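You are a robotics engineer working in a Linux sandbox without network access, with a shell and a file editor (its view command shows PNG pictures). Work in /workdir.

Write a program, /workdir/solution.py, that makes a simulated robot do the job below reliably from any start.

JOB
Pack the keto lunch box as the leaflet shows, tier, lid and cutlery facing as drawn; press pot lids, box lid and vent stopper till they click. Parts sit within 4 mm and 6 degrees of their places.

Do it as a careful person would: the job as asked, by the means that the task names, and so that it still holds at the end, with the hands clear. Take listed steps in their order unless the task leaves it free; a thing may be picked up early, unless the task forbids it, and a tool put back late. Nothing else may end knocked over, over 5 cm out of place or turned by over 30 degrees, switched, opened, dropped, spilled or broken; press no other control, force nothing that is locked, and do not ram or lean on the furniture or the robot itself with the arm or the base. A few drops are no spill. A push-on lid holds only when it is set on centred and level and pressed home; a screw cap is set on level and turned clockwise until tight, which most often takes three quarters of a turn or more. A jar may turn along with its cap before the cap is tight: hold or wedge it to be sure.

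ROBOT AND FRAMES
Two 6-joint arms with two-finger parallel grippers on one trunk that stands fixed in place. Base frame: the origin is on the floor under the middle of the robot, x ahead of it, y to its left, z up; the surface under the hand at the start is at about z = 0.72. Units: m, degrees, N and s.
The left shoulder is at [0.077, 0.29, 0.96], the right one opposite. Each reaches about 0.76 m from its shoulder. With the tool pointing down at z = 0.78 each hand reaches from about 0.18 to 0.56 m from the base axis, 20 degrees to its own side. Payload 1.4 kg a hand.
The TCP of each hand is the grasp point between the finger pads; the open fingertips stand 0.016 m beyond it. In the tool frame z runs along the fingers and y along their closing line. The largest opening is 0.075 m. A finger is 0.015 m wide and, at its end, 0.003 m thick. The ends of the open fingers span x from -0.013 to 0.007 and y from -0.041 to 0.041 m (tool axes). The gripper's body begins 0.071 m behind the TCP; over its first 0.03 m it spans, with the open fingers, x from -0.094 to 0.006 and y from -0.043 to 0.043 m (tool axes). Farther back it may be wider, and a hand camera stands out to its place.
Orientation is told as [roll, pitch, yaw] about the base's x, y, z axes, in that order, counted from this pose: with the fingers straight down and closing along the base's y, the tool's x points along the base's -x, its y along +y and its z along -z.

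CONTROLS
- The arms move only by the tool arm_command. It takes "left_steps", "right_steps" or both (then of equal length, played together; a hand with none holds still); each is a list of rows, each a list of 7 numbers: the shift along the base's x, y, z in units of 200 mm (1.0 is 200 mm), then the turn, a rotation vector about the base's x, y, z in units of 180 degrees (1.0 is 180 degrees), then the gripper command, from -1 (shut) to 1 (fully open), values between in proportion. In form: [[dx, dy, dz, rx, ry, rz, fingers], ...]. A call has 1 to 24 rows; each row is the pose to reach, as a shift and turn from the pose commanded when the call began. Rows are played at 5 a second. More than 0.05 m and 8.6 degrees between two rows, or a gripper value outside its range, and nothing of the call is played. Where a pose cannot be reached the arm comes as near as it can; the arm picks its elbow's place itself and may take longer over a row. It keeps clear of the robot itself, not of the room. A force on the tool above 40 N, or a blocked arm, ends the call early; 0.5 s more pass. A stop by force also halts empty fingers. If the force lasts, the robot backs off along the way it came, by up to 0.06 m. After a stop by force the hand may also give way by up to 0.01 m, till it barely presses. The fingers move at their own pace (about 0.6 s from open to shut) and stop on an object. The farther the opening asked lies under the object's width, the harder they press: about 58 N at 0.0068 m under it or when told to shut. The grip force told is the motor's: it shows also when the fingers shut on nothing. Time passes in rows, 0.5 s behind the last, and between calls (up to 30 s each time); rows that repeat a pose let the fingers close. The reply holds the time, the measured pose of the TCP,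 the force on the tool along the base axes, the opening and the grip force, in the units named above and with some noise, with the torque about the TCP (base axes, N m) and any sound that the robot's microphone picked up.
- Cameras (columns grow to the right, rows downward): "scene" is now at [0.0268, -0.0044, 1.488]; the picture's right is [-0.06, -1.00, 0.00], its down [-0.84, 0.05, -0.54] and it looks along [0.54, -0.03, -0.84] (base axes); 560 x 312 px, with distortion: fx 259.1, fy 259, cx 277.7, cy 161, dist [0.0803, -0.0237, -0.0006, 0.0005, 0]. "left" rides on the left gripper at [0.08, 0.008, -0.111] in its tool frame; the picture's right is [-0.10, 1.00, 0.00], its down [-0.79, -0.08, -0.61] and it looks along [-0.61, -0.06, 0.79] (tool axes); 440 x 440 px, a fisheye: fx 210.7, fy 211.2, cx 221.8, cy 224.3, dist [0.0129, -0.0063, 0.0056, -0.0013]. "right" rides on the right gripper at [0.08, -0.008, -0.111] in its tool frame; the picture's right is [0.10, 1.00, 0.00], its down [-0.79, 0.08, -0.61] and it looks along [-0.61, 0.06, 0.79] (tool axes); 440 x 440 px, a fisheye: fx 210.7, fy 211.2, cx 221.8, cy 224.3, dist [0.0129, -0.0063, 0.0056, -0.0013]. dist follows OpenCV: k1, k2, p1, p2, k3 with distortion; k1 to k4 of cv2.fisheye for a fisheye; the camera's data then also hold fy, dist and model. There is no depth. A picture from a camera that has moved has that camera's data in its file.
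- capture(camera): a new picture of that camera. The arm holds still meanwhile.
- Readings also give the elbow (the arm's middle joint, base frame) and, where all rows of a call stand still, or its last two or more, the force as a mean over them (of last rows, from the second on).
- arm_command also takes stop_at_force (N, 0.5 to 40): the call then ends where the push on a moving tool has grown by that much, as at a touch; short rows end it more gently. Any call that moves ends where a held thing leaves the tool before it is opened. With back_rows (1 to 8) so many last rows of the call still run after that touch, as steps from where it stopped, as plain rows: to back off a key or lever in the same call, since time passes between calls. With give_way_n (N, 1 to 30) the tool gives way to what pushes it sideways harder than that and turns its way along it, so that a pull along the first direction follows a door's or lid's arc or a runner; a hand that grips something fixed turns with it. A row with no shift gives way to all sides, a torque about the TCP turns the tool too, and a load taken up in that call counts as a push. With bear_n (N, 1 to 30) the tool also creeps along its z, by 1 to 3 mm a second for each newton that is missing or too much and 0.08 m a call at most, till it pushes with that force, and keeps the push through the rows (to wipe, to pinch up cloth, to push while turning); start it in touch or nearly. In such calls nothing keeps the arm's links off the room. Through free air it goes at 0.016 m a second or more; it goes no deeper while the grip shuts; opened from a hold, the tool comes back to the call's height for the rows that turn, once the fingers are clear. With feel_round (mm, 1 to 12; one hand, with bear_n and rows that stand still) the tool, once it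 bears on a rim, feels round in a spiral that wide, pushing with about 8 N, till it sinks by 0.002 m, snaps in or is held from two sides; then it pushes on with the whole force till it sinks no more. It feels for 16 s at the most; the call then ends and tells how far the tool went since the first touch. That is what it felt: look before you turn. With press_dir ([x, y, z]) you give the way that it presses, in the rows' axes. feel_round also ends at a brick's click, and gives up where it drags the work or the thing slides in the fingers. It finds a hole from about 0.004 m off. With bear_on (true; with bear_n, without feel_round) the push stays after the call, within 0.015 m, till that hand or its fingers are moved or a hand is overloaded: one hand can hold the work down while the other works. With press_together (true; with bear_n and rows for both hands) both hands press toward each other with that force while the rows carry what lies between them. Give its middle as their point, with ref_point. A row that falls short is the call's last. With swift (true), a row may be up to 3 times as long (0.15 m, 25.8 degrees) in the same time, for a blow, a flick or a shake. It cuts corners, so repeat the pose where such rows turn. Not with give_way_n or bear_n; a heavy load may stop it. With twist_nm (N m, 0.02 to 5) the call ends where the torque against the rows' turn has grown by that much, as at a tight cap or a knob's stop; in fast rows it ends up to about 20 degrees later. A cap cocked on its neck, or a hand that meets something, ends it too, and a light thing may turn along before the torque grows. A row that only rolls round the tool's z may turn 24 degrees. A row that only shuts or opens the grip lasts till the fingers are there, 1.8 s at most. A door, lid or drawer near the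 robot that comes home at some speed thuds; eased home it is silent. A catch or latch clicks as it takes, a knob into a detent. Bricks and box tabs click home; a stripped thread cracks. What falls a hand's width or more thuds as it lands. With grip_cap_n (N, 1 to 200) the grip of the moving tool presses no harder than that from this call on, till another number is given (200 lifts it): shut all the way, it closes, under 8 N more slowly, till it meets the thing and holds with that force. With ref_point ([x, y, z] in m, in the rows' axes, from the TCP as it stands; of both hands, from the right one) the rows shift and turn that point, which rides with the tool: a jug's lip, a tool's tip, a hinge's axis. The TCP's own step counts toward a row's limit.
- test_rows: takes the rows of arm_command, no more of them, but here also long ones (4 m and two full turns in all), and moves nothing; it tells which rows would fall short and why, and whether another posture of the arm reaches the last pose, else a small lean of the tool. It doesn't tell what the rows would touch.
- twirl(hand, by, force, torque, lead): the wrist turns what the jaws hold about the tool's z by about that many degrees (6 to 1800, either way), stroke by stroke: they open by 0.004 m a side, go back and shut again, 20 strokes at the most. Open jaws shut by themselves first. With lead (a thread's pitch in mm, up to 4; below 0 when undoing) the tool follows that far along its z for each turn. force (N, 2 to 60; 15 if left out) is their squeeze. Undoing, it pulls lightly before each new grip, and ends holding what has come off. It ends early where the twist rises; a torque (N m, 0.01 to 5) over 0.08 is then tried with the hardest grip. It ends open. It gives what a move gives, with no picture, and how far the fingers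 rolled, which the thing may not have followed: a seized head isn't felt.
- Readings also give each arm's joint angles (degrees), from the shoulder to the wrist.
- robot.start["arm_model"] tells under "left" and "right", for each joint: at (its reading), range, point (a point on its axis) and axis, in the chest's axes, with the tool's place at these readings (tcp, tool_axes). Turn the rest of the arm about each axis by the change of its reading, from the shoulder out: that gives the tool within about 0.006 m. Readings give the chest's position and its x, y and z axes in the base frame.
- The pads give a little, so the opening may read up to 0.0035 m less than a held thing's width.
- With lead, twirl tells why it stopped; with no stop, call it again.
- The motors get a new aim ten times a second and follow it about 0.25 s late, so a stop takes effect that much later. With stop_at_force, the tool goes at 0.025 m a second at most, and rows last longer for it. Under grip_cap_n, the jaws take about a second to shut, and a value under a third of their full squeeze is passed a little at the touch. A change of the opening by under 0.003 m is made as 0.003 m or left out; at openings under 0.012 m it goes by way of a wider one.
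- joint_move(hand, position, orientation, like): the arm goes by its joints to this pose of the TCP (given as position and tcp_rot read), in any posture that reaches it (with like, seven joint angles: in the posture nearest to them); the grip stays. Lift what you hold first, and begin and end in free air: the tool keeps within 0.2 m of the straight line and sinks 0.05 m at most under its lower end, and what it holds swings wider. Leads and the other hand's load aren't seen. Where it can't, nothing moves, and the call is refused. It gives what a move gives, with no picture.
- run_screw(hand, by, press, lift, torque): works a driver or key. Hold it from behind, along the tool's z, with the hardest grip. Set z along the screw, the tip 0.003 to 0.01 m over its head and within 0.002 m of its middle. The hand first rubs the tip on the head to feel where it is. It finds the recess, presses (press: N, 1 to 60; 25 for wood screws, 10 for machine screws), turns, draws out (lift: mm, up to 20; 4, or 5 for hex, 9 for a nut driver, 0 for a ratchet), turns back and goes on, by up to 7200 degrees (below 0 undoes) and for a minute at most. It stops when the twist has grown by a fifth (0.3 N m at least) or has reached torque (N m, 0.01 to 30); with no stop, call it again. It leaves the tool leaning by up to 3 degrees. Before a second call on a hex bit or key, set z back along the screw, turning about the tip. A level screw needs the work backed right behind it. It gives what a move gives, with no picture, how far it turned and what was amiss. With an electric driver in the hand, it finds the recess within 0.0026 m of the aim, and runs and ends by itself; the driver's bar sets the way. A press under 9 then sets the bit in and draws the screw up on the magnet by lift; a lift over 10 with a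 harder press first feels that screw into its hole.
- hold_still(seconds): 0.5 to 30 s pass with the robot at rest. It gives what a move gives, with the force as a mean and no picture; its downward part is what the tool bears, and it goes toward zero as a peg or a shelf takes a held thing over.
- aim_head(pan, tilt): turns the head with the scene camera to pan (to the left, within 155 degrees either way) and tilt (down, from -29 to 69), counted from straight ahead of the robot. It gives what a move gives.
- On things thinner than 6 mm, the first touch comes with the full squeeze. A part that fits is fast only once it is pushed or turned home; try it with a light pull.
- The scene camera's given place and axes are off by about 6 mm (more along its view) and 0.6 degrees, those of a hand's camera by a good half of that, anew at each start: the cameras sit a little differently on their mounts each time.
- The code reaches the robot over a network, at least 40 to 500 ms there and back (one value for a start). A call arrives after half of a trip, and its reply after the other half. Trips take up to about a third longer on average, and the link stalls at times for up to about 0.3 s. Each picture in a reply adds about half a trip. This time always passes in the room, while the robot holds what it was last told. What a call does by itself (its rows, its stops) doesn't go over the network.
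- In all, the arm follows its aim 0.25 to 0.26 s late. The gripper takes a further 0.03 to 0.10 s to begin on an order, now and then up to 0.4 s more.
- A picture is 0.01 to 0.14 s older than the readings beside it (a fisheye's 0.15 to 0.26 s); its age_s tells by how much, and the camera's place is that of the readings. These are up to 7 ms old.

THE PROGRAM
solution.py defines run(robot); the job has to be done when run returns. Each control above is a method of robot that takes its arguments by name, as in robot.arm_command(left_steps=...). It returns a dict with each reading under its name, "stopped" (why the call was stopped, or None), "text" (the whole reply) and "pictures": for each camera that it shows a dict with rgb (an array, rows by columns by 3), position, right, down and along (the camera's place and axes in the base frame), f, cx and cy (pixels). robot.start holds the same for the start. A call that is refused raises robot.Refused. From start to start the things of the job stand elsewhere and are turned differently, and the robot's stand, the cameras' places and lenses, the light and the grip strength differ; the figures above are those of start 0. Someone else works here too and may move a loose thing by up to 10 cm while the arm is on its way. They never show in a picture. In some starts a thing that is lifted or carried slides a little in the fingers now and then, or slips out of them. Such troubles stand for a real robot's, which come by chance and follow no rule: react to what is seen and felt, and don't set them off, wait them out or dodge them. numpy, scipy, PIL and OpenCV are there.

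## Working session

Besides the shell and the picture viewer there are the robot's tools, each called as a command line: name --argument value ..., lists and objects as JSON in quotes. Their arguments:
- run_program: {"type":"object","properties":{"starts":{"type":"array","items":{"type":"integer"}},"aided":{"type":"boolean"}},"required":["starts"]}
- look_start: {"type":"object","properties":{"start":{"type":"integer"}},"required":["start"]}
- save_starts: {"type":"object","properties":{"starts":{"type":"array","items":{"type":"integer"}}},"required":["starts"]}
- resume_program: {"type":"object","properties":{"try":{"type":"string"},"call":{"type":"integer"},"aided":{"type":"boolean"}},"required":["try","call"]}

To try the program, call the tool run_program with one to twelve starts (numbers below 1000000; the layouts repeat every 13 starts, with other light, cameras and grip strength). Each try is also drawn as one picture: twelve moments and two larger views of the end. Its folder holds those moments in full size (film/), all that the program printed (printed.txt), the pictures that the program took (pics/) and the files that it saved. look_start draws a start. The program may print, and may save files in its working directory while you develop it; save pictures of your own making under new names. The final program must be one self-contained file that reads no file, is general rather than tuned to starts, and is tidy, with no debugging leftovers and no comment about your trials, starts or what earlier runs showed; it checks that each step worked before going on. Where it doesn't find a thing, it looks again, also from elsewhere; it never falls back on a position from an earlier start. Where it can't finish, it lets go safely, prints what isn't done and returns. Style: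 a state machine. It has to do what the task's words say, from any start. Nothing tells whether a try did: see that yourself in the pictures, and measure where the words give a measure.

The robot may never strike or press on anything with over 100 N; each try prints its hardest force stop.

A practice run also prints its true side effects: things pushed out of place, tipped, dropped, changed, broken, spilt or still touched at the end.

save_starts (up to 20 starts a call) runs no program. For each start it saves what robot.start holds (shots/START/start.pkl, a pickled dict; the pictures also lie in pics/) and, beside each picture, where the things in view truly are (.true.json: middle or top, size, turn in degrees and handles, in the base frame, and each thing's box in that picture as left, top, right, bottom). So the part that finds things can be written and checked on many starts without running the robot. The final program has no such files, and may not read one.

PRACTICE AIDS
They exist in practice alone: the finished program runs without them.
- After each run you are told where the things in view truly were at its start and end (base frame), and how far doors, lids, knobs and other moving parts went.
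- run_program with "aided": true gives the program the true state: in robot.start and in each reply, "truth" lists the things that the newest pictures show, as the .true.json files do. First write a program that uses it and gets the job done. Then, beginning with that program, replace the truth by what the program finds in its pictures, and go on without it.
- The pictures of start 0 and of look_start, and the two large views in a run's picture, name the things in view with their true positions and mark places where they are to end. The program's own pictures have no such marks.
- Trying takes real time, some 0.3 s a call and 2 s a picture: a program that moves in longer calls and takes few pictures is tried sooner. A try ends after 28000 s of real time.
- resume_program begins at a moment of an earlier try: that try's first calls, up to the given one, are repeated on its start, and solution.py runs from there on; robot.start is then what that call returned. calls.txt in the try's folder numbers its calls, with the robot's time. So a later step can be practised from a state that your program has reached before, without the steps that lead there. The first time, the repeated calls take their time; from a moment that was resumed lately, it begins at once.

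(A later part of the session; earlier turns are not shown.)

```bash
cd /workdir; cat src/80_job.py
```

```text
# ---------------------------------------------------------------- the job

class Job:
    """The state machine. Each state is a method that returns the next state."""
    STATION = np.array([0.335, -0.38])  # where the right arm packs the box with ease
    RELAY = np.array([0.31, 0.04])  # where both arms reach
    PARKS = dict(left=pose([0.25, 0.47, 0.98], tool(0)), right=pose([0.25, -0.5, 0.98], tool(0)))
    VIEWS = [("left", pose([0.5, 0.38, 0.93], tool(10, 12))), ("left", pose([0.48, 0.15, 0.92], tool(-35, 12))),
             ("right", pose([0.51, -0.47, 0.92], tool(-20, 15))), ("right", pose([0.5, -0.28, 0.9], tool(25, 12))),
             ("right", pose([0.47, -0.08, 0.92], tool(20, 15)))]

    def __init__(self, robot):
        self.steps = leaflet()
        self.bench = Bench(robot, [step.name for step in self.steps])
        self.arm = self.bench.arms["right"]
        self.done = self.attempts = self.stops = 0
        self.step = self.thing = self.base = self.place = self.grasp = self.spare = self.origin = None
        self.relaying = False

    # ---- poses

    @property
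    def goal(self):
        return self.base.pose @ self.place if self.base else self.place

    @property
    def root(self):
        """The box, on which the base rides."""
        return self.steps[0].thing

    @property
    def entry(self):
        return 0.015 if self.relaying else self.step.entry

    @property
    def clicks(self):
        """Whether the thing is to be pressed home where it is going."""
        return self.step.click and not self.relaying

    @property
    def taking(self):
        """The tool's pose for the grasp."""
        return self.thing.levelled(apply(self.grasp, PINCH)) @ self.grasp

    @property
    def held(self):
        return self.thing is not None and self.thing.held

    @property
    def proud(self):
        """How high the thing stands above where it is to be set down."""
        return (self.thing.pose - self.setting(self.goal))[2, 3]

    @property
    def caught(self):
        """Whether the thing rests on the rim of its seat."""
        limit = (5.2 if self.step.click else 3) * MM
        return self.base is not None and self.thing.lift(self.setting(self.goal)) > limit

    @property
    def gripping(self):
        """Whether the fingers rest on something as wide as the thing."""
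        return self.arm.width > 1.2 * MM and abs(self.arm.width - GRIPS[self.thing.name].width) < 7 * MM

    @property
    def secure(self):
        """Whether the thing is in the hand and, unless it is only to be laid down, was seen there."""
        return self.gripping and (self.thing.seen or self.base is None)

    def setting(self, goal, height=0.0, aside=3 * MM):
        """The pose in which the thing is brought down on a goal, that high above it. A thing that is tipped comes
        down `aside` toward its high side."""
        if self.relaying or not self.step.tip:
            return shifted(goal, height * Z)
        outward = np.sign(dot(goal[:3, 0], self.base.pose[:3, 0]))
        edge = outward * self.thing.shape.low[0] * X
        tipped = pose(edge + outward * aside * X, rot(-outward * self.step.tip * DEG * Y)) @ pose(-edge)
        return shifted(goal @ tipped, height * Z)

    def carrying(self, T):
        """The tool's pose that brings the held thing to this pose."""
        return T @ inv(self.thing.local)

    def raised(self, T):
        """The pose straight above at which hand and load pass over everything."""
        points = np.vstack(hand_points(self.arm.opening))
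        margin = 0.025
        if self.held:
            points = np.vstack([points, apply(self.thing.local, self.thing.shape.corners)])
            margin += 0.04 * (self.thing.name == "box")
        lowest = apply(T, points)[:, 2].min()
        return shifted(T, max(0, self.bench.top(self.thing if self.held else None) + margin - lowest) * Z)

    def travel(self, T):
        self.arm.move(self.raised(self.arm.pose), self.raised(T), T)

    def use(self, side):
        if self.arm.side != side:
            self.travel(self.PARKS[self.arm.side])
            self.arm = self.bench.arms[side]

    def watch(self):
        self.bench.look(self.arm, *([self.root] if self.base else []), self.thing)

    def inspect(self, point, turn):
        """Brings the hand's camera steeply over a point, from a side that is turned so far off the arm's own."""
        way = point - self.arm.pivots[0]
        heading = np.arctan2(way[1], way[0]) / DEG + turn
        lean = np.interp(norm(way[:2]), [0.35, 0.6], [0, 25])
        self.travel(self.raised(pose(point + rot(heading * DEG * Z) @ [0.015, 0, 0], tool(heading, lean))))

    # ---- choosing a grasp

    def merit(self, arm, T, hand, own, push):
        """How well the arm reaches a pose of the tool, and pushes there, with room round the hand; None where it
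        doesn't."""
        fingers, body = hand
        points = apply(T, np.vstack(hand))
        room = min(self.bench.room(points, [self.thing]), apply(T, body)[:, 2].min() - TABLE - 0.012,
                   self.thing.shape.gap(apply(inv(own) @ T, body)))
        joints = arm.posture(T) if room > -0.5 * MM else None
        if joints is None or arm.posture(shifted(T, 0.06 * Z)) is None:
            return None
        leeway = min(arm.leeway(joints), arm.leeway(joints + arm.strain(joints, -push * Z, own[:3, 3])))
        if leeway < 0.012:
            return None
        spare = min(np.minimum(joints - arm.limits[:, 0], arm.limits[:, 1] - joints).min() / DEG, leeway / (2 * MM) - 6)
        return 8 * np.tanh(room / (6 * MM)) + 4 * np.tanh(spare / 7) - abs(joints[5]) - 2 * abs(joints[4] - np.pi / 2)

    def best_turn(self, arm, T, grasp, spare, setting=lambda T: T, push=0):
        """The merit of the best among the turns that leave a thing at this pose looking the same, and that turn."""
        hand, options = hand_points(GRIPS[self.thing.name].width, spare), []
        for turn in range(0, 360, self.thing.shape.period or 12):
            own = setting(T @ pose(yaw=turn))
            merit = self.merit(arm, own @ grasp, hand, own, push)
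            if merit is not None:
                options.append((merit, turn))
        return max(options, default=None)

    def choose_grasp(self, arm, spare):
        """Settles on the grasp that suits best both where the thing is, with the fingers open by that much to
        spare, and where it goes. What is to be pressed is held upright, as a leaning tool slides off."""
        hold, options = GRIPS[self.thing.name], []
        leans, liked, push = (range(-8, 9, 4), -4, PUSHES[-1]) if self.clicks else (range(-8, 49, 4), 4, 0)
        for x, y, heading in hold.spots:
            for lean in leans:
                pinch = np.array([x * MM, y * MM, hold.height])
                grasp = pose(pinch, tool(heading, lean)) @ pose(-PINCH)
                pick = self.best_turn(arm, self.thing.levelled(pinch), grasp, spare)
                put = pick and self.best_turn(arm, self.goal, grasp, 0.006, self.setting, push)
                if put:
                    cost = abs(lean - liked) / 6 + np.hypot(x, y) / 8
                    options.append((pick[0] + put[0] - cost, pose(yaw=pick[1]) @ grasp, put[1] - pick[1]))
        if options:
            _, self.grasp, turn = max(options, key=lambda option: option[0])
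            self.place, self.spare = self.place @ pose(yaw=turn), spare
        return bool(options)

    # ---- states

    def survey(self):
        """Finds the things with the head's camera, and gauges both arms on them."""
        bench = self.bench
        for side, arm in bench.arms.items():
            arm.move(self.PARKS[side])
        bench.capture()
        bench.find()
        for side, view in self.VIEWS:
            self.use(side)
            self.travel(view)
            bench.look(self.arm)
            bench.find()
        return self.next_step

    def next_step(self):
        if self.done == len(self.steps):
            return self.finish
        self.step = step = self.steps[self.done]
        if step.thing is None:
            taken = [other.thing for other in self.steps]
            free = [thing for thing in self.bench.things if thing.name == step.name and thing not in taken]
            step.thing = min(free, key=lambda thing: (not thing.known, norm(thing.position[:2] - self.STATION)))
        self.thing = step.thing
        step.tries += 1
        if step.tries > 8:
            return self.finish
        return self.plan if self.thing.known else self.seek

    def seek(self):
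        """Looks for the step's thing from all sides."""
        bench = self.bench
        self.travel(self.PARKS[self.arm.side])
        bench.look(None)
        for side, view in self.VIEWS[::-1]:
            bench.find(height=5)
            if self.thing.known:
                break
            self.use(side)
            self.travel(view)
            bench.look(self.arm)
        return self.next_step

    def plan(self):
        """Picks the arm and the grasp. What can't be taken to its place in one grasp is first laid down near by."""
        step, bench = self.step, self.bench
        ways = [("right", False)] + [("right", True), ("left", True)] * (step.name not in UNSTEADY)
        for side, self.relaying in ways:
            for spare in (0.017, 0.007):
                if self.relaying or step.base is None:
                    self.base = None
                    self.place = bench.free_spot(self.thing, self.RELAY if self.relaying else self.STATION)
                else:
                    self.base, self.place = self.steps[step.base].thing, step.place
                if self.choose_grasp(bench.arms[side], spare):
                    self.use(side)
                    return self.approach
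        self.thing.known = False
        return self.next_step

    def approach(self):
        """Hovers over the thing and makes sure of its pose."""
        arm, thing, bench = self.arm, self.thing, self.bench
        arm.opening = 0.075
        self.travel(self.raised(self.taking))
        before = thing.pose
        bench.look(arm, thing)
        if thing.seen:
            bench.face(thing)
        else:
            thing.known = False
            x, y = thing.position[:2]
            bench.find((x - 0.13, x + 0.13, y - 0.13, y + 0.13), 3)
        moved = untwist(inv(before) @ thing.pose)
        if not thing.known or norm(moved[:3]) > 0.012 or abs(moved[5]) > 10 * DEG:
            return self.next_step
        return self.pick

    def pick(self):
        arm, thing, bench, hold = self.arm, self.thing, self.bench, GRIPS[self.thing.name]
        arm.opening = min(0.075, hold.width + self.spare)
        arm.ease(shifted(self.taking, (thing.shape.high[2] - hold.height + 0.012) * Z), 3 * MM, 2)
        before = thing.position
        bench.look(arm, thing)
        if not thing.seen or norm(thing.position - before) > 8 * MM:
            return self.next_step
        arm.ease(self.taking, 1.7 * MM)
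        self.origin, self.attempts, arm.clicks = thing.pose, 0, 0
        arm.shut(hold.force)
        if not self.gripping:
            return self.withdraw
        thing.clamp(arm, self.grasp)
        bench.look(arm)
        arm.glide(shifted(arm.pose, 0.025 * Z), 10, 0.6)
        return self.carry

    def carry(self):
        arm, thing, bench = self.arm, self.thing, self.bench
        arm.move(self.raised(arm.pose))
        bench.look(arm, thing)
        if not self.secure:
            return self.lost
        hover = self.raised(self.carrying(self.setting(self.goal)))
        if thing.shape.reach > 0.1 and self.base:
            hover = hover @ pose(np.copysign(0.06, thing.local[1, 3]) * Y)
        self.travel(hover)
        self.watch()
        if not self.secure:
            return self.lost
        arm.ease(self.raised(self.carrying(self.setting(self.goal, self.entry))), 3 * MM, 2)
        return self.align

    def align(self):
        """Brings the thing just above its place."""
        arm = self.arm
        within = 1.1 * MM if self.base else 5 * MM
        for _ in range(4):
            arm.ease(self.carrying(self.setting(self.goal, self.entry)), within)
            self.watch()
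            if not self.secure:
                return self.lost
            if norm(arm.miss(self.carrying(self.setting(self.goal, self.entry)))[:2]) < 1.2 * within:
                break
        return self.lower

    def lower(self):
        """Lets the thing down in stages, and starts anew where it catches on something."""
        arm, seat = self.arm, 0 if self.clicks else -1.2 * MM
        self.attempts += 1
        for height in [*np.arange(self.entry - 0.012, 0.035, -0.012), seat]:
            arm.glide(self.carrying(self.setting(self.goal, height)), 12, 0.8)
            if self.proud > max(height, 0) + 8 * MM:
                break
        if self.step.tip and not self.relaying:
            arm.glide(self.carrying(self.setting(self.goal, -2 * MM, -1.5 * MM)), 10, 0.8)
        self.watch()
        if self.caught:
            arm.rub(self.carrying(self.setting(self.goal, self.proud)), 2, self.thing.position, 5 * MM)
            arm.glide(self.carrying(self.setting(self.goal, seat)), 8, 0.8)
            self.watch()
        if self.caught and self.attempts < 4:
            arm.glide(shifted(arm.pose, (self.entry - self.proud) * Z), 10, 0.6)
            return self.align
        return self.press if self.clicks and not self.caught else self.release

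    def press(self):
        """Presses the thing home, harder and harder till it clicks."""
        for force in PUSHES:
            if not self.arm.clicks and not self.caught:
                self.arm.press(self.carrying(self.goal), force, self.goal[:3, 3])
                self.watch()
        return self.release

    def release(self):
        thing = self.thing
        self.arm.relax()
        thing.unclamp(self.base)
        if self.base:
            self.root.loosen(self.root.variance(0.5, 0, 0, 0.3))
        self.withdraw()
        return self.check

    def withdraw(self):
        arm = self.arm
        arm.open(max(arm.width + 0.008, 0.016))
        arm.glide(shifted(arm.pose, 0.03 * Z), 12, 0.6)
        arm.move(self.raised(arm.pose))
        return self.next_step

    def check(self):
        """Looks from several sides whether the thing sits in its place."""
        thing = self.thing
        thing.settle(self.place[2, 3])
        self.watch()
        for turn in (-50, 50) if self.base else ():
            self.inspect(thing.position, turn)
            self.watch()
            if thing.seen and thing.error(self.place) < 0.5:
                break
        if self.relaying or not thing.seen or (self.base and thing.error(self.place) > 0.8):
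            return self.next_step
        if self.clicks and not self.arm.clicks:
            return self.next_step
        self.done, thing.packed = self.done + 1, True
        return self.next_step

    def lost(self):
        """Lays a thing back that has slid out of sight in the fingers, or gives up one that has left them."""
        if self.gripping:
            self.relaying, self.base, self.place = True, None, self.origin
            return self.carry
        self.thing.unclamp(None)
        self.thing.known = False
        return self.withdraw

    def recover(self):
        """Gets clear after a move that was stopped, and takes the step up again."""
        arm = self.arm
        self.stops += 1
        if self.stops > 12:
            return self.finish
        if not self.held:
            arm.open(max(arm.opening, arm.width + 0.008))
        arm.move(shifted(arm.pose, 0.03 * Z), pace=0.015)
        arm.move(self.raised(arm.pose))
        arm.glide(arm.pose)
        arm.stay()
        if self.held:
            return self.carry if self.gripping else self.lost
        return self.next_step if self.step else self.survey

    def finish(self):
        if self.done < len(self.steps):
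            print("not done:", ", ".join(step.name for step in self.steps[self.done:]))
        return self.put_back if self.held else self.park

    def put_back(self):
        self.travel(self.carrying(shifted(self.origin, 0.015 * Z)))
        self.arm.glide(self.carrying(self.origin))
        return self.let_go

    def let_go(self):
        self.thing.unclamp(None)
        self.withdraw()
        return self.park

    def park(self):
        self.travel(self.PARKS[self.arm.side])

    def advance(self, state):
        """Runs a state and gives the next one."""
        try:
            return state()
        except (Stopped, self.bench.robot.Refused):
            return {self.put_back: self.let_go, self.let_go: self.park, self.park: None}.get(state, self.recover)


def run(robot):
    job = Job(robot)
    state = job.survey
    while state:
        state = job.advance(state)
```

```bash
cd /workdir; cat dev/hook.py dev/lib.py dev/mock.py dev/mk.py dev/sm.py dev/plans.py; cat /tmp/sub.py
```

```text
import os, pickle, time, traceback, builtins
np.set_printoptions(precision=1,suppress=True,linewidth=200)
NAMES={'upper tier':'tier','dip pot':'pot','hard boiled egg':'egg','waxed cheese round':'cheese','lunch fork':'fork','lunch spoon':'spoon','egg cradle':'cradle'}
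LOG=None if globals().get('OFFLINE') else open('log.txt','w')
def log(*a): builtins.print(*a,file=LOG,flush=True)
def show(d): return f'{d[:3]*1e3}{d[3:]/DEG}'
class Spy:
    def __init__(s,r): s.r=r; s.start=r.start; s.Refused=r.Refused; s.n=0; s.truth=r.start.get('truth'); s.t=0; s.data=[]; s.tape=[]
    def __getattr__(s,name):
        def call(**k):
            rep=getattr(s.r,name)(**k); s.n+=1; s.truth=rep.get('truth') or s.truth; s.t=rep.get('t',s.t)
            if OPT.get('tape'): s.tape.append((name,k,rep))
            if name in('arm_command','joint_move'):
                extra=[l for l in rep['text'].split('\n') if l.strip() and not l.startswith(('t:','left_','right_','chest ','head pan','left joints','right joints','truth'))]; s.F=rep['right_force']
                o={a:b for a,b in k.items() if 'steps' not in a}; h='left' if 'left_steps' in k or k.get('hand')=='left' else 'right'
                if extra or o: log(f'    #{s.n}',o,extra,'w',rep[h+'_gripper_width'],'g',rep[h+'_finger_force'],'F',rep[h+'_force'])
                if OPT.get('trace'):
                    c=s.r.capture(camera='right'); s.n+=1
                    log('   trace',s.n,len(k.get('right_steps',[])),rep['right_position'],rep['right_tcp_rot'],rep['right_gripper_width'],rep['right_force'],[(u['name'][:3],u['centre'],u['tilt']) for u in c['truth'] if u['centre'][0]<.4 and 'egg' in u['name']])
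            return rep
        return call
FITS=[]
_fit=Belief.fit
def fit_(self,picture,*a,**k):
    f=_fit(self,picture,*a,**k)
    if f:
        key=tuple(id(t) for t in a[1]); FITS[:]=[x for x in FITS if x[0]!=key]; FITS.append((key,f))
    return f
Belief.fit=fit_
_look=Bench.look
def look_(self,arm,*sus,**k):
    del FITS[:]; before=[t.local for t in sus]; cam0=arm.pose if arm else np.eye(4)
    _look(self,arm,*sus,**k); spy=self.robot; J=spy.job
    im=cv2.resize((self.picture.rgb*1.25)[...,::-1].clip(0,255).astype(np.uint8),None,fx=1.5,fy=1.5,interpolation=cv2.INTER_CUBIC)
    for p,f in FITS:
        for q,w in zip(f.rim.pixel,f.share): cv2.circle(im,tuple(int(v) for v in ((q+.5)*1.5-.5)*16),10,(0,255,0) if w>.5 else (0,0,255),-1,cv2.LINE_AA,4)
    cv2.putText(im,f'{spy.n} {spy.state}',(5,18),0,.6,(255,255,255)); cv2.imwrite(f'o{spy.n:04d}.jpg',im[:500])
    msg=f'  look #{spy.n} cam{(arm.position-cam0[:3,3])*1e3 if arm else ""}'
    for t,b in zip(sus,before):
        msg+=f' | {t.name} {t.shown} {t.match:.2f} d{show(untwist(inv(b)@t.local))}'
    if J.thing is not None and J.thing.known and spy.truth:
        c=apply(J.thing.pose,Z*J.thing.shape.high[2]/2); tr=[t for t in spy.truth if NAMES.get(t['name'],t['name'])==J.thing.name]
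        if tr:
            t=min(tr,key=lambda t:norm(c-t['centre'])); msg+=f" | err{(c-t['centre'])*1e3} tilt {tilt_of(J.thing.pose):.1f}/{t['tilt']}"
    if J.thing is not None and J.place is not None and spy.state not in('approach','pick','seek','survey'): msg+=' | off'+show(untwist(inv(J.goal)@J.thing.pose))+f' lift {J.thing.lift(J.setting(J.goal))*1e3:.1f} Fz {J.arm.reply[J.arm.side+"_force"][2]} w {J.arm.width*1e3:.1f}'
    log(msg)
Bench.look=look_
_ease=Arm.glide
def glide_(self,goal,*a,**k):
    _ease(self,goal,*a,**k); log(f'    glide #{self.robot.n} miss',show(self.miss(goal)),'bias',show(self.bias),'F',self.reply[self.side+'_force'])
Arm.glide=glide_
for _n in('press','rub'):
    def _w(n,f):
        def g(self,goal,*a): f(self,goal,*a); log(f'    {n} #{self.robot.n} {a[0]} N miss',show(self.miss(goal)),'F',self.reply[self.side+'_force'])
        return g
    setattr(Arm,_n,_w(_n,getattr(Arm,_n)))
def report(J,spy):
    for t in J.bench.things:
        c=apply(t.pose,Z*t.shape.high[2]/2); tr=[u for u in (spy.start.get('truth') or []) if NAMES.get(u['name'],u['name'])==t.name]
        log('   ',t.name,t.known,c*1e3,f'{yaw_of(t.pose):.1f}',(c-min(tr,key=lambda u:norm(c-u['centre']))['centre'])*1e3 if tr else '')
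import io,zlib,base64,sys,types
class Pk(pickle.Pickler):
    def persistent_id(s,o):
        if isinstance(o,Spy): return ('spy',)
        if isinstance(o,Shape): return ('shape',next((n for n,v in SHAPES.items() if v is o),int(np.sign(o.middle[1]))))
        if isinstance(o,Picture): return ('pic',{**o.__dict__,'rgb':cv2.imencode('.png',(o.rgb*o.light).round().astype(np.uint8))[1].tobytes()})
def dumps(o): f=io.BytesIO(); Pk(f).dump(o); return zlib.compress(f.getvalue(),1)
def loads(b,spy=None):
    class Un(pickle.Unpickler):
        def find_class(s,m,n): return globals()[n] if m==Job.__module__ or m=='<run_path>' else super().find_class(m,n)
        def persistent_load(s,p):
            if p[0]=='spy': return spy
            if p[0]=='shape': return SHAPES[p[1]] if p[1] in SHAPES else finger_shape(p[1])
            o=Picture.__new__(Picture); o.__dict__.update(p[1]); o.rgb=cv2.imdecode(np.frombuffer(o.rgb,np.uint8),1).astype(np.float32)/np.float32(o.light); return o
    return Un(io.BytesIO(zlib.decompress(b))).load()
_pi=Picture.__init__
def pi_(s,d,light=1.0): _pi(s,d,light); s.light=light
Picture.__init__=pi_
_cap=Bench.capture
def cap_(self,arm=None):
    _cap(self,arm)
    if OPT.get('dump'): open(f'l{self.robot.n:04d}.pkl','wb').write(dumps((self.robot.job,self.robot.state,self.robot.truth)))
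Bench.capture=cap_
def run(robot):
    m=types.ModuleType(Job.__module__); m.__dict__.update(globals()); sys.modules[Job.__module__]=m
    spy=Spy(robot); t0=time.time()
    if 'resume' in OPT:
        J,name=loads(base64.b64decode(OPT['resume']),spy); spy.job=J; spy.n=OPT['call']; state=getattr(J,OPT.get('state',name))
        for a,b in zip(J.steps,leaflet()): a.place,a.entry,a.tip=b.place,b.entry,b.tip
        J.only=OPT.get('only',getattr(J,'only',None))
    else:
        J=spy.job=Job(spy); state=J.survey
        J.only=OPT.get('sets',{}).get(tuple(robot.start['left_position']))
    try:
        while state:
            spy.state=state.__name__
            if spy.state=='next_step':
                while J.only and J.done<len(J.steps) and J.done not in J.only: J.done+=1
            if spy.state in('next_step','align','press','lower'):
                open(f's{spy.n:04d}.pkl','wb').write(dumps((J,spy.state)))
                if J.done>=OPT.get('stop',99): break
            log(f'{spy.state} {J.done} {J.thing.name if J.thing else ""} #{spy.n} t={spy.t:.0f} real={time.time()-t0:.0f}')
            state=J.advance(state)
            if spy.state=='survey': report(J,spy)
            if spy.state=='check' and spy.truth:
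                for t in spy.truth:
                    if NAMES.get(t['name'],t['name'])==J.thing.name and norm(np.array(t['centre'])-J.thing.position)<.08: log('  truth',t['centre'],t['foot_top_z'],t['yaw'],t['tilt'])
            if spy.state=='plan' and J.grasp is not None:
                T=J.thing.pose@J.grasp; U=J.goal@J.grasp
                log('  grasp',J.arm.side,'lean %.0f'%np.degrees(np.arcsin(-T[2,0])),'yaw %.0f -> %.0f'%(wrap(yaw_of(T)+180),wrap(yaw_of(U)+180)),T[:3,3]*1e3,U[:3,3]*1e3)
    except Exception as e:
        log(traceback.format_exc()); builtins.print('CRASH',repr(e))
    builtins.print('done',J.done,'real %.0f'%(time.time()-t0))
import pickle,os,sys,glob,time,json
for _f in sorted(glob.glob(os.environ.get('SRC','/workdir/src')+'/[0-8]*.py')): exec(compile(open(_f).read(),_f,'exec'))
np.set_printoptions(precision=2,suppress=True,linewidth=200)
def draw(pic,rim,s=2):
    im=cv2.resize(pic.rgb[...,::-1].clip(0,255).astype(np.uint8),None,fx=s,fy=s,interpolation=cv2.INTER_CUBIC)
    for p,w in zip(rim.pixel,getattr(rim,'share',np.ones(len(rim.pixel)))): cv2.circle(im,tuple(int(v) for v in ((p+.5)*s-.5)*16),12,(0,255,0) if w>.5 else (0,0,255),-1,cv2.LINE_AA,4)
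    return im
def montage(ims,n,name='a'):
    ims=list(ims)+[ims[0]*0]*(-len(ims)%n); cv2.imwrite(f'/workdir/v/{name}.png',np.vstack([np.hstack(ims[i:i+n]) for i in range(0,len(ims),n)]))
NAMES={'upper tier':'tier','dip pot':'pot','hard boiled egg':'egg','waxed cheese round':'cheese','lunch fork':'fork','lunch spoon':'spoon','egg cradle':'cradle'}
def truth_list(things):
    return [(NAMES.get(t['name'],t['name']),pose([*t['centre'][:2],t['foot_top_z'][0]],yaw=t['yaw'])) for t in things]
def true_world(i):
    O=[]
    for f in sorted(glob.glob(f'/workdir/shots/{i%13}/pics/*.true.json')):
        for n,T in truth_list(json.load(open(f))['things']):
            if not any(n==m and norm(T[:3,3]-U[:3,3])<.01 for m,U in O): O.append((n,T))
    d=dict(O); R=d['cradle']@pose([-.474,.28,0]); Tt=d['tier']
    return O+[('box',pose([.6053,-.0498,.72],yaw=-90)),('lid',Tt@pose([0,.1886,0])),('pot lid',R@pose([.6365,-.394,0])),('pot lid',R@pose([.6365,-.47,0])),('stopper',pose([.4645,-.1403,.728])),
      ('right tray',R@pose([.5543,-.4,-.008])),('middle tray',pose([.435,-.0506,.72])),('left tray',Tt@pose([0,.094,-.008]))]
def load_pics(d):
    out=[]
    for f in sorted(glob.glob(f'/workdir/runs/{d}/pics/*.png'),key=lambda f:(int(os.path.basename(f).split('_')[0]),f)):
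        if not os.path.exists(f[:-3]+'json'): continue
        j=json.load(open(f[:-3]+'json')); j['rgb']=cv2.imread(f)[...,::-1]; b=os.path.basename(f)[:-4].split('_'); j['call']=int(b[0]); j['cam']=b[1]; out.append(j)
    return out
def start_of(i):
    class Rb: start=pickle.load(open(f'/workdir/shots/{i}/start.pkl','rb'))
    return Rb
def replay(run,i,extra=None):
    """EKF over a recorded tour; gives views with per-picture refitted poses of the things in the camera's frame"""
    B=Belief(); arms={h:Arm(B,start_of(i),h) for h in('left','right')}; things=[]
    for a in arms.values(): a.limits[2,0]=0.05
    for n,T in true_world(i):
        if 'tray' in n: continue
        t=Thing(B,n,SHAPES[n]); s=spread(3,.3,.1,1) if n in('box','lid','pot lid','stopper') else spread(.4,.3,.1,.3)
        if n=='divider': s=np.array([.001,.002,.0003,.06,.002,.01])
        t.put(None,T,s); things.append(t)
    views=[]; pics=load_pics(run); light={}
    for p in pics:
        if p['cam']=='scene': continue
        light.setdefault(p['cam'],Picture(p).table_light())
    for p in pics:
        if p['cam']=='scene': continue
        a=arms[p['cam']]; pic=Picture(p,light[p['cam']]); T=pic.camera@inv(a.mount)
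        e=a.errors.copy(); a.errors=e*0; q=a.posture(T); a.errors=e
        if q is None: q=a.inverse(T,a.joints)[0]
        a.wanted=q; a.arrive(T,q)
        before=a.camera.pose
        B.observe(pic,a.camera,things+a.fingers)
        views.append(dict(p=p,pic=pic,cam=p['cam'],call=p['call'],C=a.camera.pose,tool=a.pose,rim=B.rim,jump=untwist(inv(before)@a.camera.pose),
                          seen={k:(t.shown,round(t.match,2)) for k,t in enumerate(things) if t.shown>=10},rel=[inv(a.camera.pose)@t.pose for t in things]))
    return B,arms,things,views
def ortho(v,k,area,z,s=6,axes=(0,1,2)):
    T=v['rel'][k]; x=np.arange(area[0],area[1],1/s); y=np.arange(area[3],area[2],-1/s)
    P=np.zeros((len(y),len(x),3)); P[...,axes[0]]=x; P[...,axes[1]]=y[:,None]; P[...,axes[2]]=z
    Q=apply(T,P*MM); px=v['pic'].project(Q); im=v['pic'].sample(px); ok=v['pic'].shows(px)&(Q[...,2]>0)
    return im*ok[...,None]
def grid(im,area,s=6,step=10,gain=1.0):
    im=np.ascontiguousarray((im*gain)[...,::-1].clip(0,255).astype(np.uint8)); o=im.copy()
    for x in range(int(np.ceil(area[0]/step))*step,int(area[1])+1,step):
        u=int((x-area[0])*s); cv2.line(o,(u,0),(u,im.shape[0]),(255,255,255),1); cv2.putText(im,str(x),(u+2,10),0,.35,(0,255,255))
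    for y in range(int(np.ceil(area[2]/step))*step,int(area[3])+1,step):
        u=int((area[3]-y)*s); cv2.line(o,(0,u),(im.shape[1],u),(255,255,255),1); cv2.putText(im,str(y),(2,u-2),0,.35,(0,255,255))
    return cv2.addWeighted(im,.85,o,.15,0)
def load_views():
    V=pickle.load(open('/workdir/dev/views.pkl','rb'))
    for v in V: v['pic']=Picture(v['p'],v['light'])
    return V
def best_views(V,name,point,n,normal=Z,minmatch=.6,hide=True):
    R=[]
    for v in V:
        for k,nm in enumerate(v['names']):
            if nm!=name or v['match'][k]<minmatch: continue
            Q=apply(v['rel'][k],np.array(point)*MM); eye=inv(v['rel'][k])[:3,3]
            if not v['pic'].shows(v['pic'].project(Q)) or Q[2]<0: continue
            if hide and any(SHAPES[m].hides(inv(T)[:3,3],apply(inv(T),Q[None]),-.001)[0] for m,T in zip(v['names'],v['rel'])): continue
            R.append((dot(unit(eye-np.array(point)*MM),normal)/norm(Q)**2,v,k))
    R.sort(key=lambda r:-r[0]); return [(v,k) for _,v,k in R[:n]]
class Tape:
    class Refused(Exception): pass
    def __init__(s,run): s.start,s.tape=pickle.load(open(f'/workdir/runs/{run}/tape.pkl','rb')); s.n=0
    def __getattr__(s,name):
        def call(**k):
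            while s.tape[s.n][0]!=name:
                if name=='arm_command': return s.last
                s.n+=1
            s.n+=1; r=s.tape[s.n-1][2]
            if name=='arm_command': s.last=r
            return r
        return call
OFFLINE=True; OPT={}
_h=open('/workdir/dev/hook.py').read(); exec(_h[_h.index('import io,zlib'):_h.index('_cap=Bench')])
class Spy: pass
def look_at(run,call): return loads(open(glob.glob(f'/workdir/runs/{run}*')[0]+f'/l{call:04d}.pkl','rb').read())
"""kinematic mock: python3 mock.py layouts... [v]"""
from lib import *
V='v' in sys.argv
def play(self,path,**o):
    J=self.job; J.calls+=(len(path)+23)//24; J.rows+=len(path)
    for q in path:
        self.wanted=self.ordered=self.joints=q; self.correct(0); T=self.pose
        lee=self.leeway(q); J.worst['lee']=min(J.worst.get('lee',1),lee)
        J.worst['lim']=min(J.worst.get('lim',9),np.minimum(q-self.limits[:,0],self.limits[:,1]-q).min()/DEG/1e3)
        if len(path)!=24 or q is path[-1]:
            r=J.bench.room(apply(T,np.vstack(hand_points(self.width))),[J.thing]); J.worst['room']=min(J.worst.get('room',1),r)
            if r<-.0005 and 'w' in sys.argv: print('   ',J.state,round(r*1e3,1),T[:3,3]*1e3,self.width,[t.name for t in J.bench.known if t is not J.thing and J.bench.room(apply(T,np.vstack(hand_points(self.width))),[u for u in J.bench.known if u is not t])<0])
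            if J.held and J.state in('carry',):
                if J.thing.position[2]>.76: J.worst['load']=min(J.worst.get('load',1),J.bench.room(apply(J.thing.pose,J.thing.shape.edges[::3,:3]),[J.thing])); J.worst['tilt']=min(J.worst.get('tilt',0),-tilt_of(J.thing.pose)/1e3)
    w=GRIPS[J.thing.name].width if J.thing else 0
    self.width=max(self.opening,w); self.squeeze=99; self.reply={**self.reply,self.side+'_force':[0,0,40]}
Arm.play=play; Arm.press=lambda s,*a:setattr(s,'clicks',1)
def look(self,arm,*s,**k):
    self.job.calls+=1; self.job.pics+=1
    for t in self.things: t.shown,t.match=99,1
Bench.look=look; Bench.face=lambda *a:None
_sh=Arm.shut
def make(i):
    J=Job(start_of(i)); J.bench.job=J; J.calls=J.rows=J.pics=0; J.worst={}
    W=true_world(i)
    for t in J.bench.things:
        k=next(k for k,(n,T) in enumerate(W) if n==t.name); t.put(None,W.pop(k)[1],np.zeros(6)); t.known=True
    for a in J.bench.arms.values(): a.job=J; a.move(J.PARKS[a.side])
    return J
if __name__=='__main__':
  for i in [int(a) for a in sys.argv[1:] if a.isdigit()]:
    J=make(i); state=J.next_step; t0=time.time(); line=''
    if 'up' in sys.argv: only=[0]+list(range(13,21))
    elif 'low' in sys.argv: only=range(7)
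    else: only=range(21)
    while state:
        J.state=state.__name__
        while J.state=='next_step' and J.done<21 and J.done not in only: J.done+=1
        if J.state=='seek': print(i,'NO PLAN',J.done,J.thing.name); J.thing.known=True; J.done+=1; state=J.next_step; continue
        state=state()
        if J.state=='plan' and state==J.approach:
            T=J.thing.pose@J.grasp; U=J.setting(J.goal)@J.grasp; a=J.arm; J.worst={}
            line='%2d %2d %-13s %s lean %3.0f g(%4.0f %4.0f) yaw %4.0f>%4.0f j6 %4.0f>%4.0f'%(i,J.done,J.thing.name,a.side[0],np.degrees(np.arcsin(-T[2,0])),*apply(J.grasp,PINCH)[:2]*1e3,wrap(yaw_of(T)+180),wrap(yaw_of(U)+180),a.posture(T)[5]/DEG,a.posture(U)[5]/DEG)+(' at %s'%(J.goal[:2,3]*1e3).round() if not J.base else '')
        if J.state=='check':
            w={k:round(v*1e3) for k,v in J.worst.items()}
            if V or w['room']<1 or w['lee']<8 or w.get('load',9)<3: print(line,' '.join(f'{k} {v}' for k,v in w.items()))
    print(i,'calls',J.calls,'pics',J.pics,'rows',J.rows,'cpu %.0f'%(time.time()-t0))
# mk.py [key=value ...]  sets={start:[steps]}  resume=run:call
import sys,pickle,base64,glob,os
O={}
for a in sys.argv[1:]:
    k,v=a.split('=',1)
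    if k=='sets': O[k]={tuple(pickle.load(open(f'/workdir/shots/{s}/start.pkl','rb'))['left_position']):l for s,l in eval(v).items()}
    elif k=='resume':
        r,c=v.split(':'); O[k]=base64.b64encode(open(glob.glob(f'/workdir/runs/{r}*')[0]+f'/s{int(c):04d}.pkl','rb').read()).decode(); O['call']=int(c)
    else: O[k]=eval(v)
open('/workdir/dev/opt.py','w').write('OPT='+repr(O)+'\n'); os.system('/workdir/dev/build.sh hook.py opt.py')
# sm.py RUN... : one line per placing
import sys,glob,re
for r in sys.argv[1:]:
  for d in sorted(glob.glob(f'/workdir/runs/{r}*')):
    out=[]; cur=''
    for l in open(d+'/log.txt'):
        m=re.match(r'(\w+) (\d+) (.*?) ?#(\d+)',l)
        if m:
            s=m[1]
            if s=='next_step':
                if cur: out.append(cur)
                cur=f'{m[2]}#{m[4]}:'
            else: cur+={'plan':'','approach':'a','pick':'p','carry':'c','align':'A','lower':'L','press':'P','release':'r','check':'k','seek':'S','recover':'!','lost':'?','withdraw':'w','survey':''}.get(s,' '+s)
        elif 'rub #' in l: cur+='~'
        elif 'heard' in l: cur+='('+re.search(r"heard: ([^'\"]*)",l)[1]+')'
        elif 'Traceback' in l: cur+='CRASH'
    print(d.split('/')[-1],' '.join(o.replace('apcALrk','.') for o in out+[cur]))
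"""planner only: python3 plans.py x y layouts..."""
from mock import *
Job.STATION=np.array([float(sys.argv[1]),float(sys.argv[2])])
only=eval(os.environ.get('ONLY','range(21)'))
for i in map(int,sys.argv[3:]):
    J=make(i); out=[]; J.state=''; J.use=lambda s:setattr(J,'arm',J.bench.arms[s])
    while J.done<21:
        J.next_step(); t=J.thing
        if J.done not in only and J.done>0:
            t.put(J.steps[J.step.base].thing,J.step.place,np.zeros(6)); J.done+=1; continue
        if J.plan()!=J.approach: out.append(f'{J.done} NO PLAN'); t.known=True; t.put(J.steps[J.step.base].thing,J.step.place,np.zeros(6)); J.done+=1; continue
        T=t.pose@J.grasp; U=J.setting(J.goal)@J.grasp; a=J.arm; w=GRIPS[t.name].width
        r=[J.bench.room(apply(P,np.vstack(hand_points(w,s))),[t])*1e3 for P,s in((T,J.spare),(U,.006))]
        lim=[np.minimum(q-a.limits[:,0],a.limits[:,1]-q).min()/DEG for q in(a.posture(T),a.posture(U))]
        out.append('%d%s%s l%.0f h%.0f r%.0f/%.0f j%.0f/%.0f b%.0f'%(J.done,t.name[:3],'>'*J.relaying+'L'*(a.side=='left'),np.degrees(np.arcsin(dot(T[:3,2],unit(-T[:3,0]*[1,1,0])))),wrap(yaw_of(U)+180),*r,*lim,a.leeway(a.posture(U))*1e3))
        t.put(J.base,J.place,np.zeros(6))
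        if not J.relaying or J.step.tries>3: J.done+=1
    print(i,(J.root.position[:2]*1e3).round(),' | '.join(out))
def sub(f,a,b,n=1):
    f='/workdir/'+f; s=open(f).read(); assert a in s,(f,a); open(f,'w').write(s.replace(a,b) if n==0 else s.replace(a,b,n))
def between(f,a,b,new):
    f='/workdir/'+f; s=open(f).read(); i=s.index(a); j=s.index(b,i) if b else len(s); open(f,'w').write(s[:i]+new+s[j:])
```

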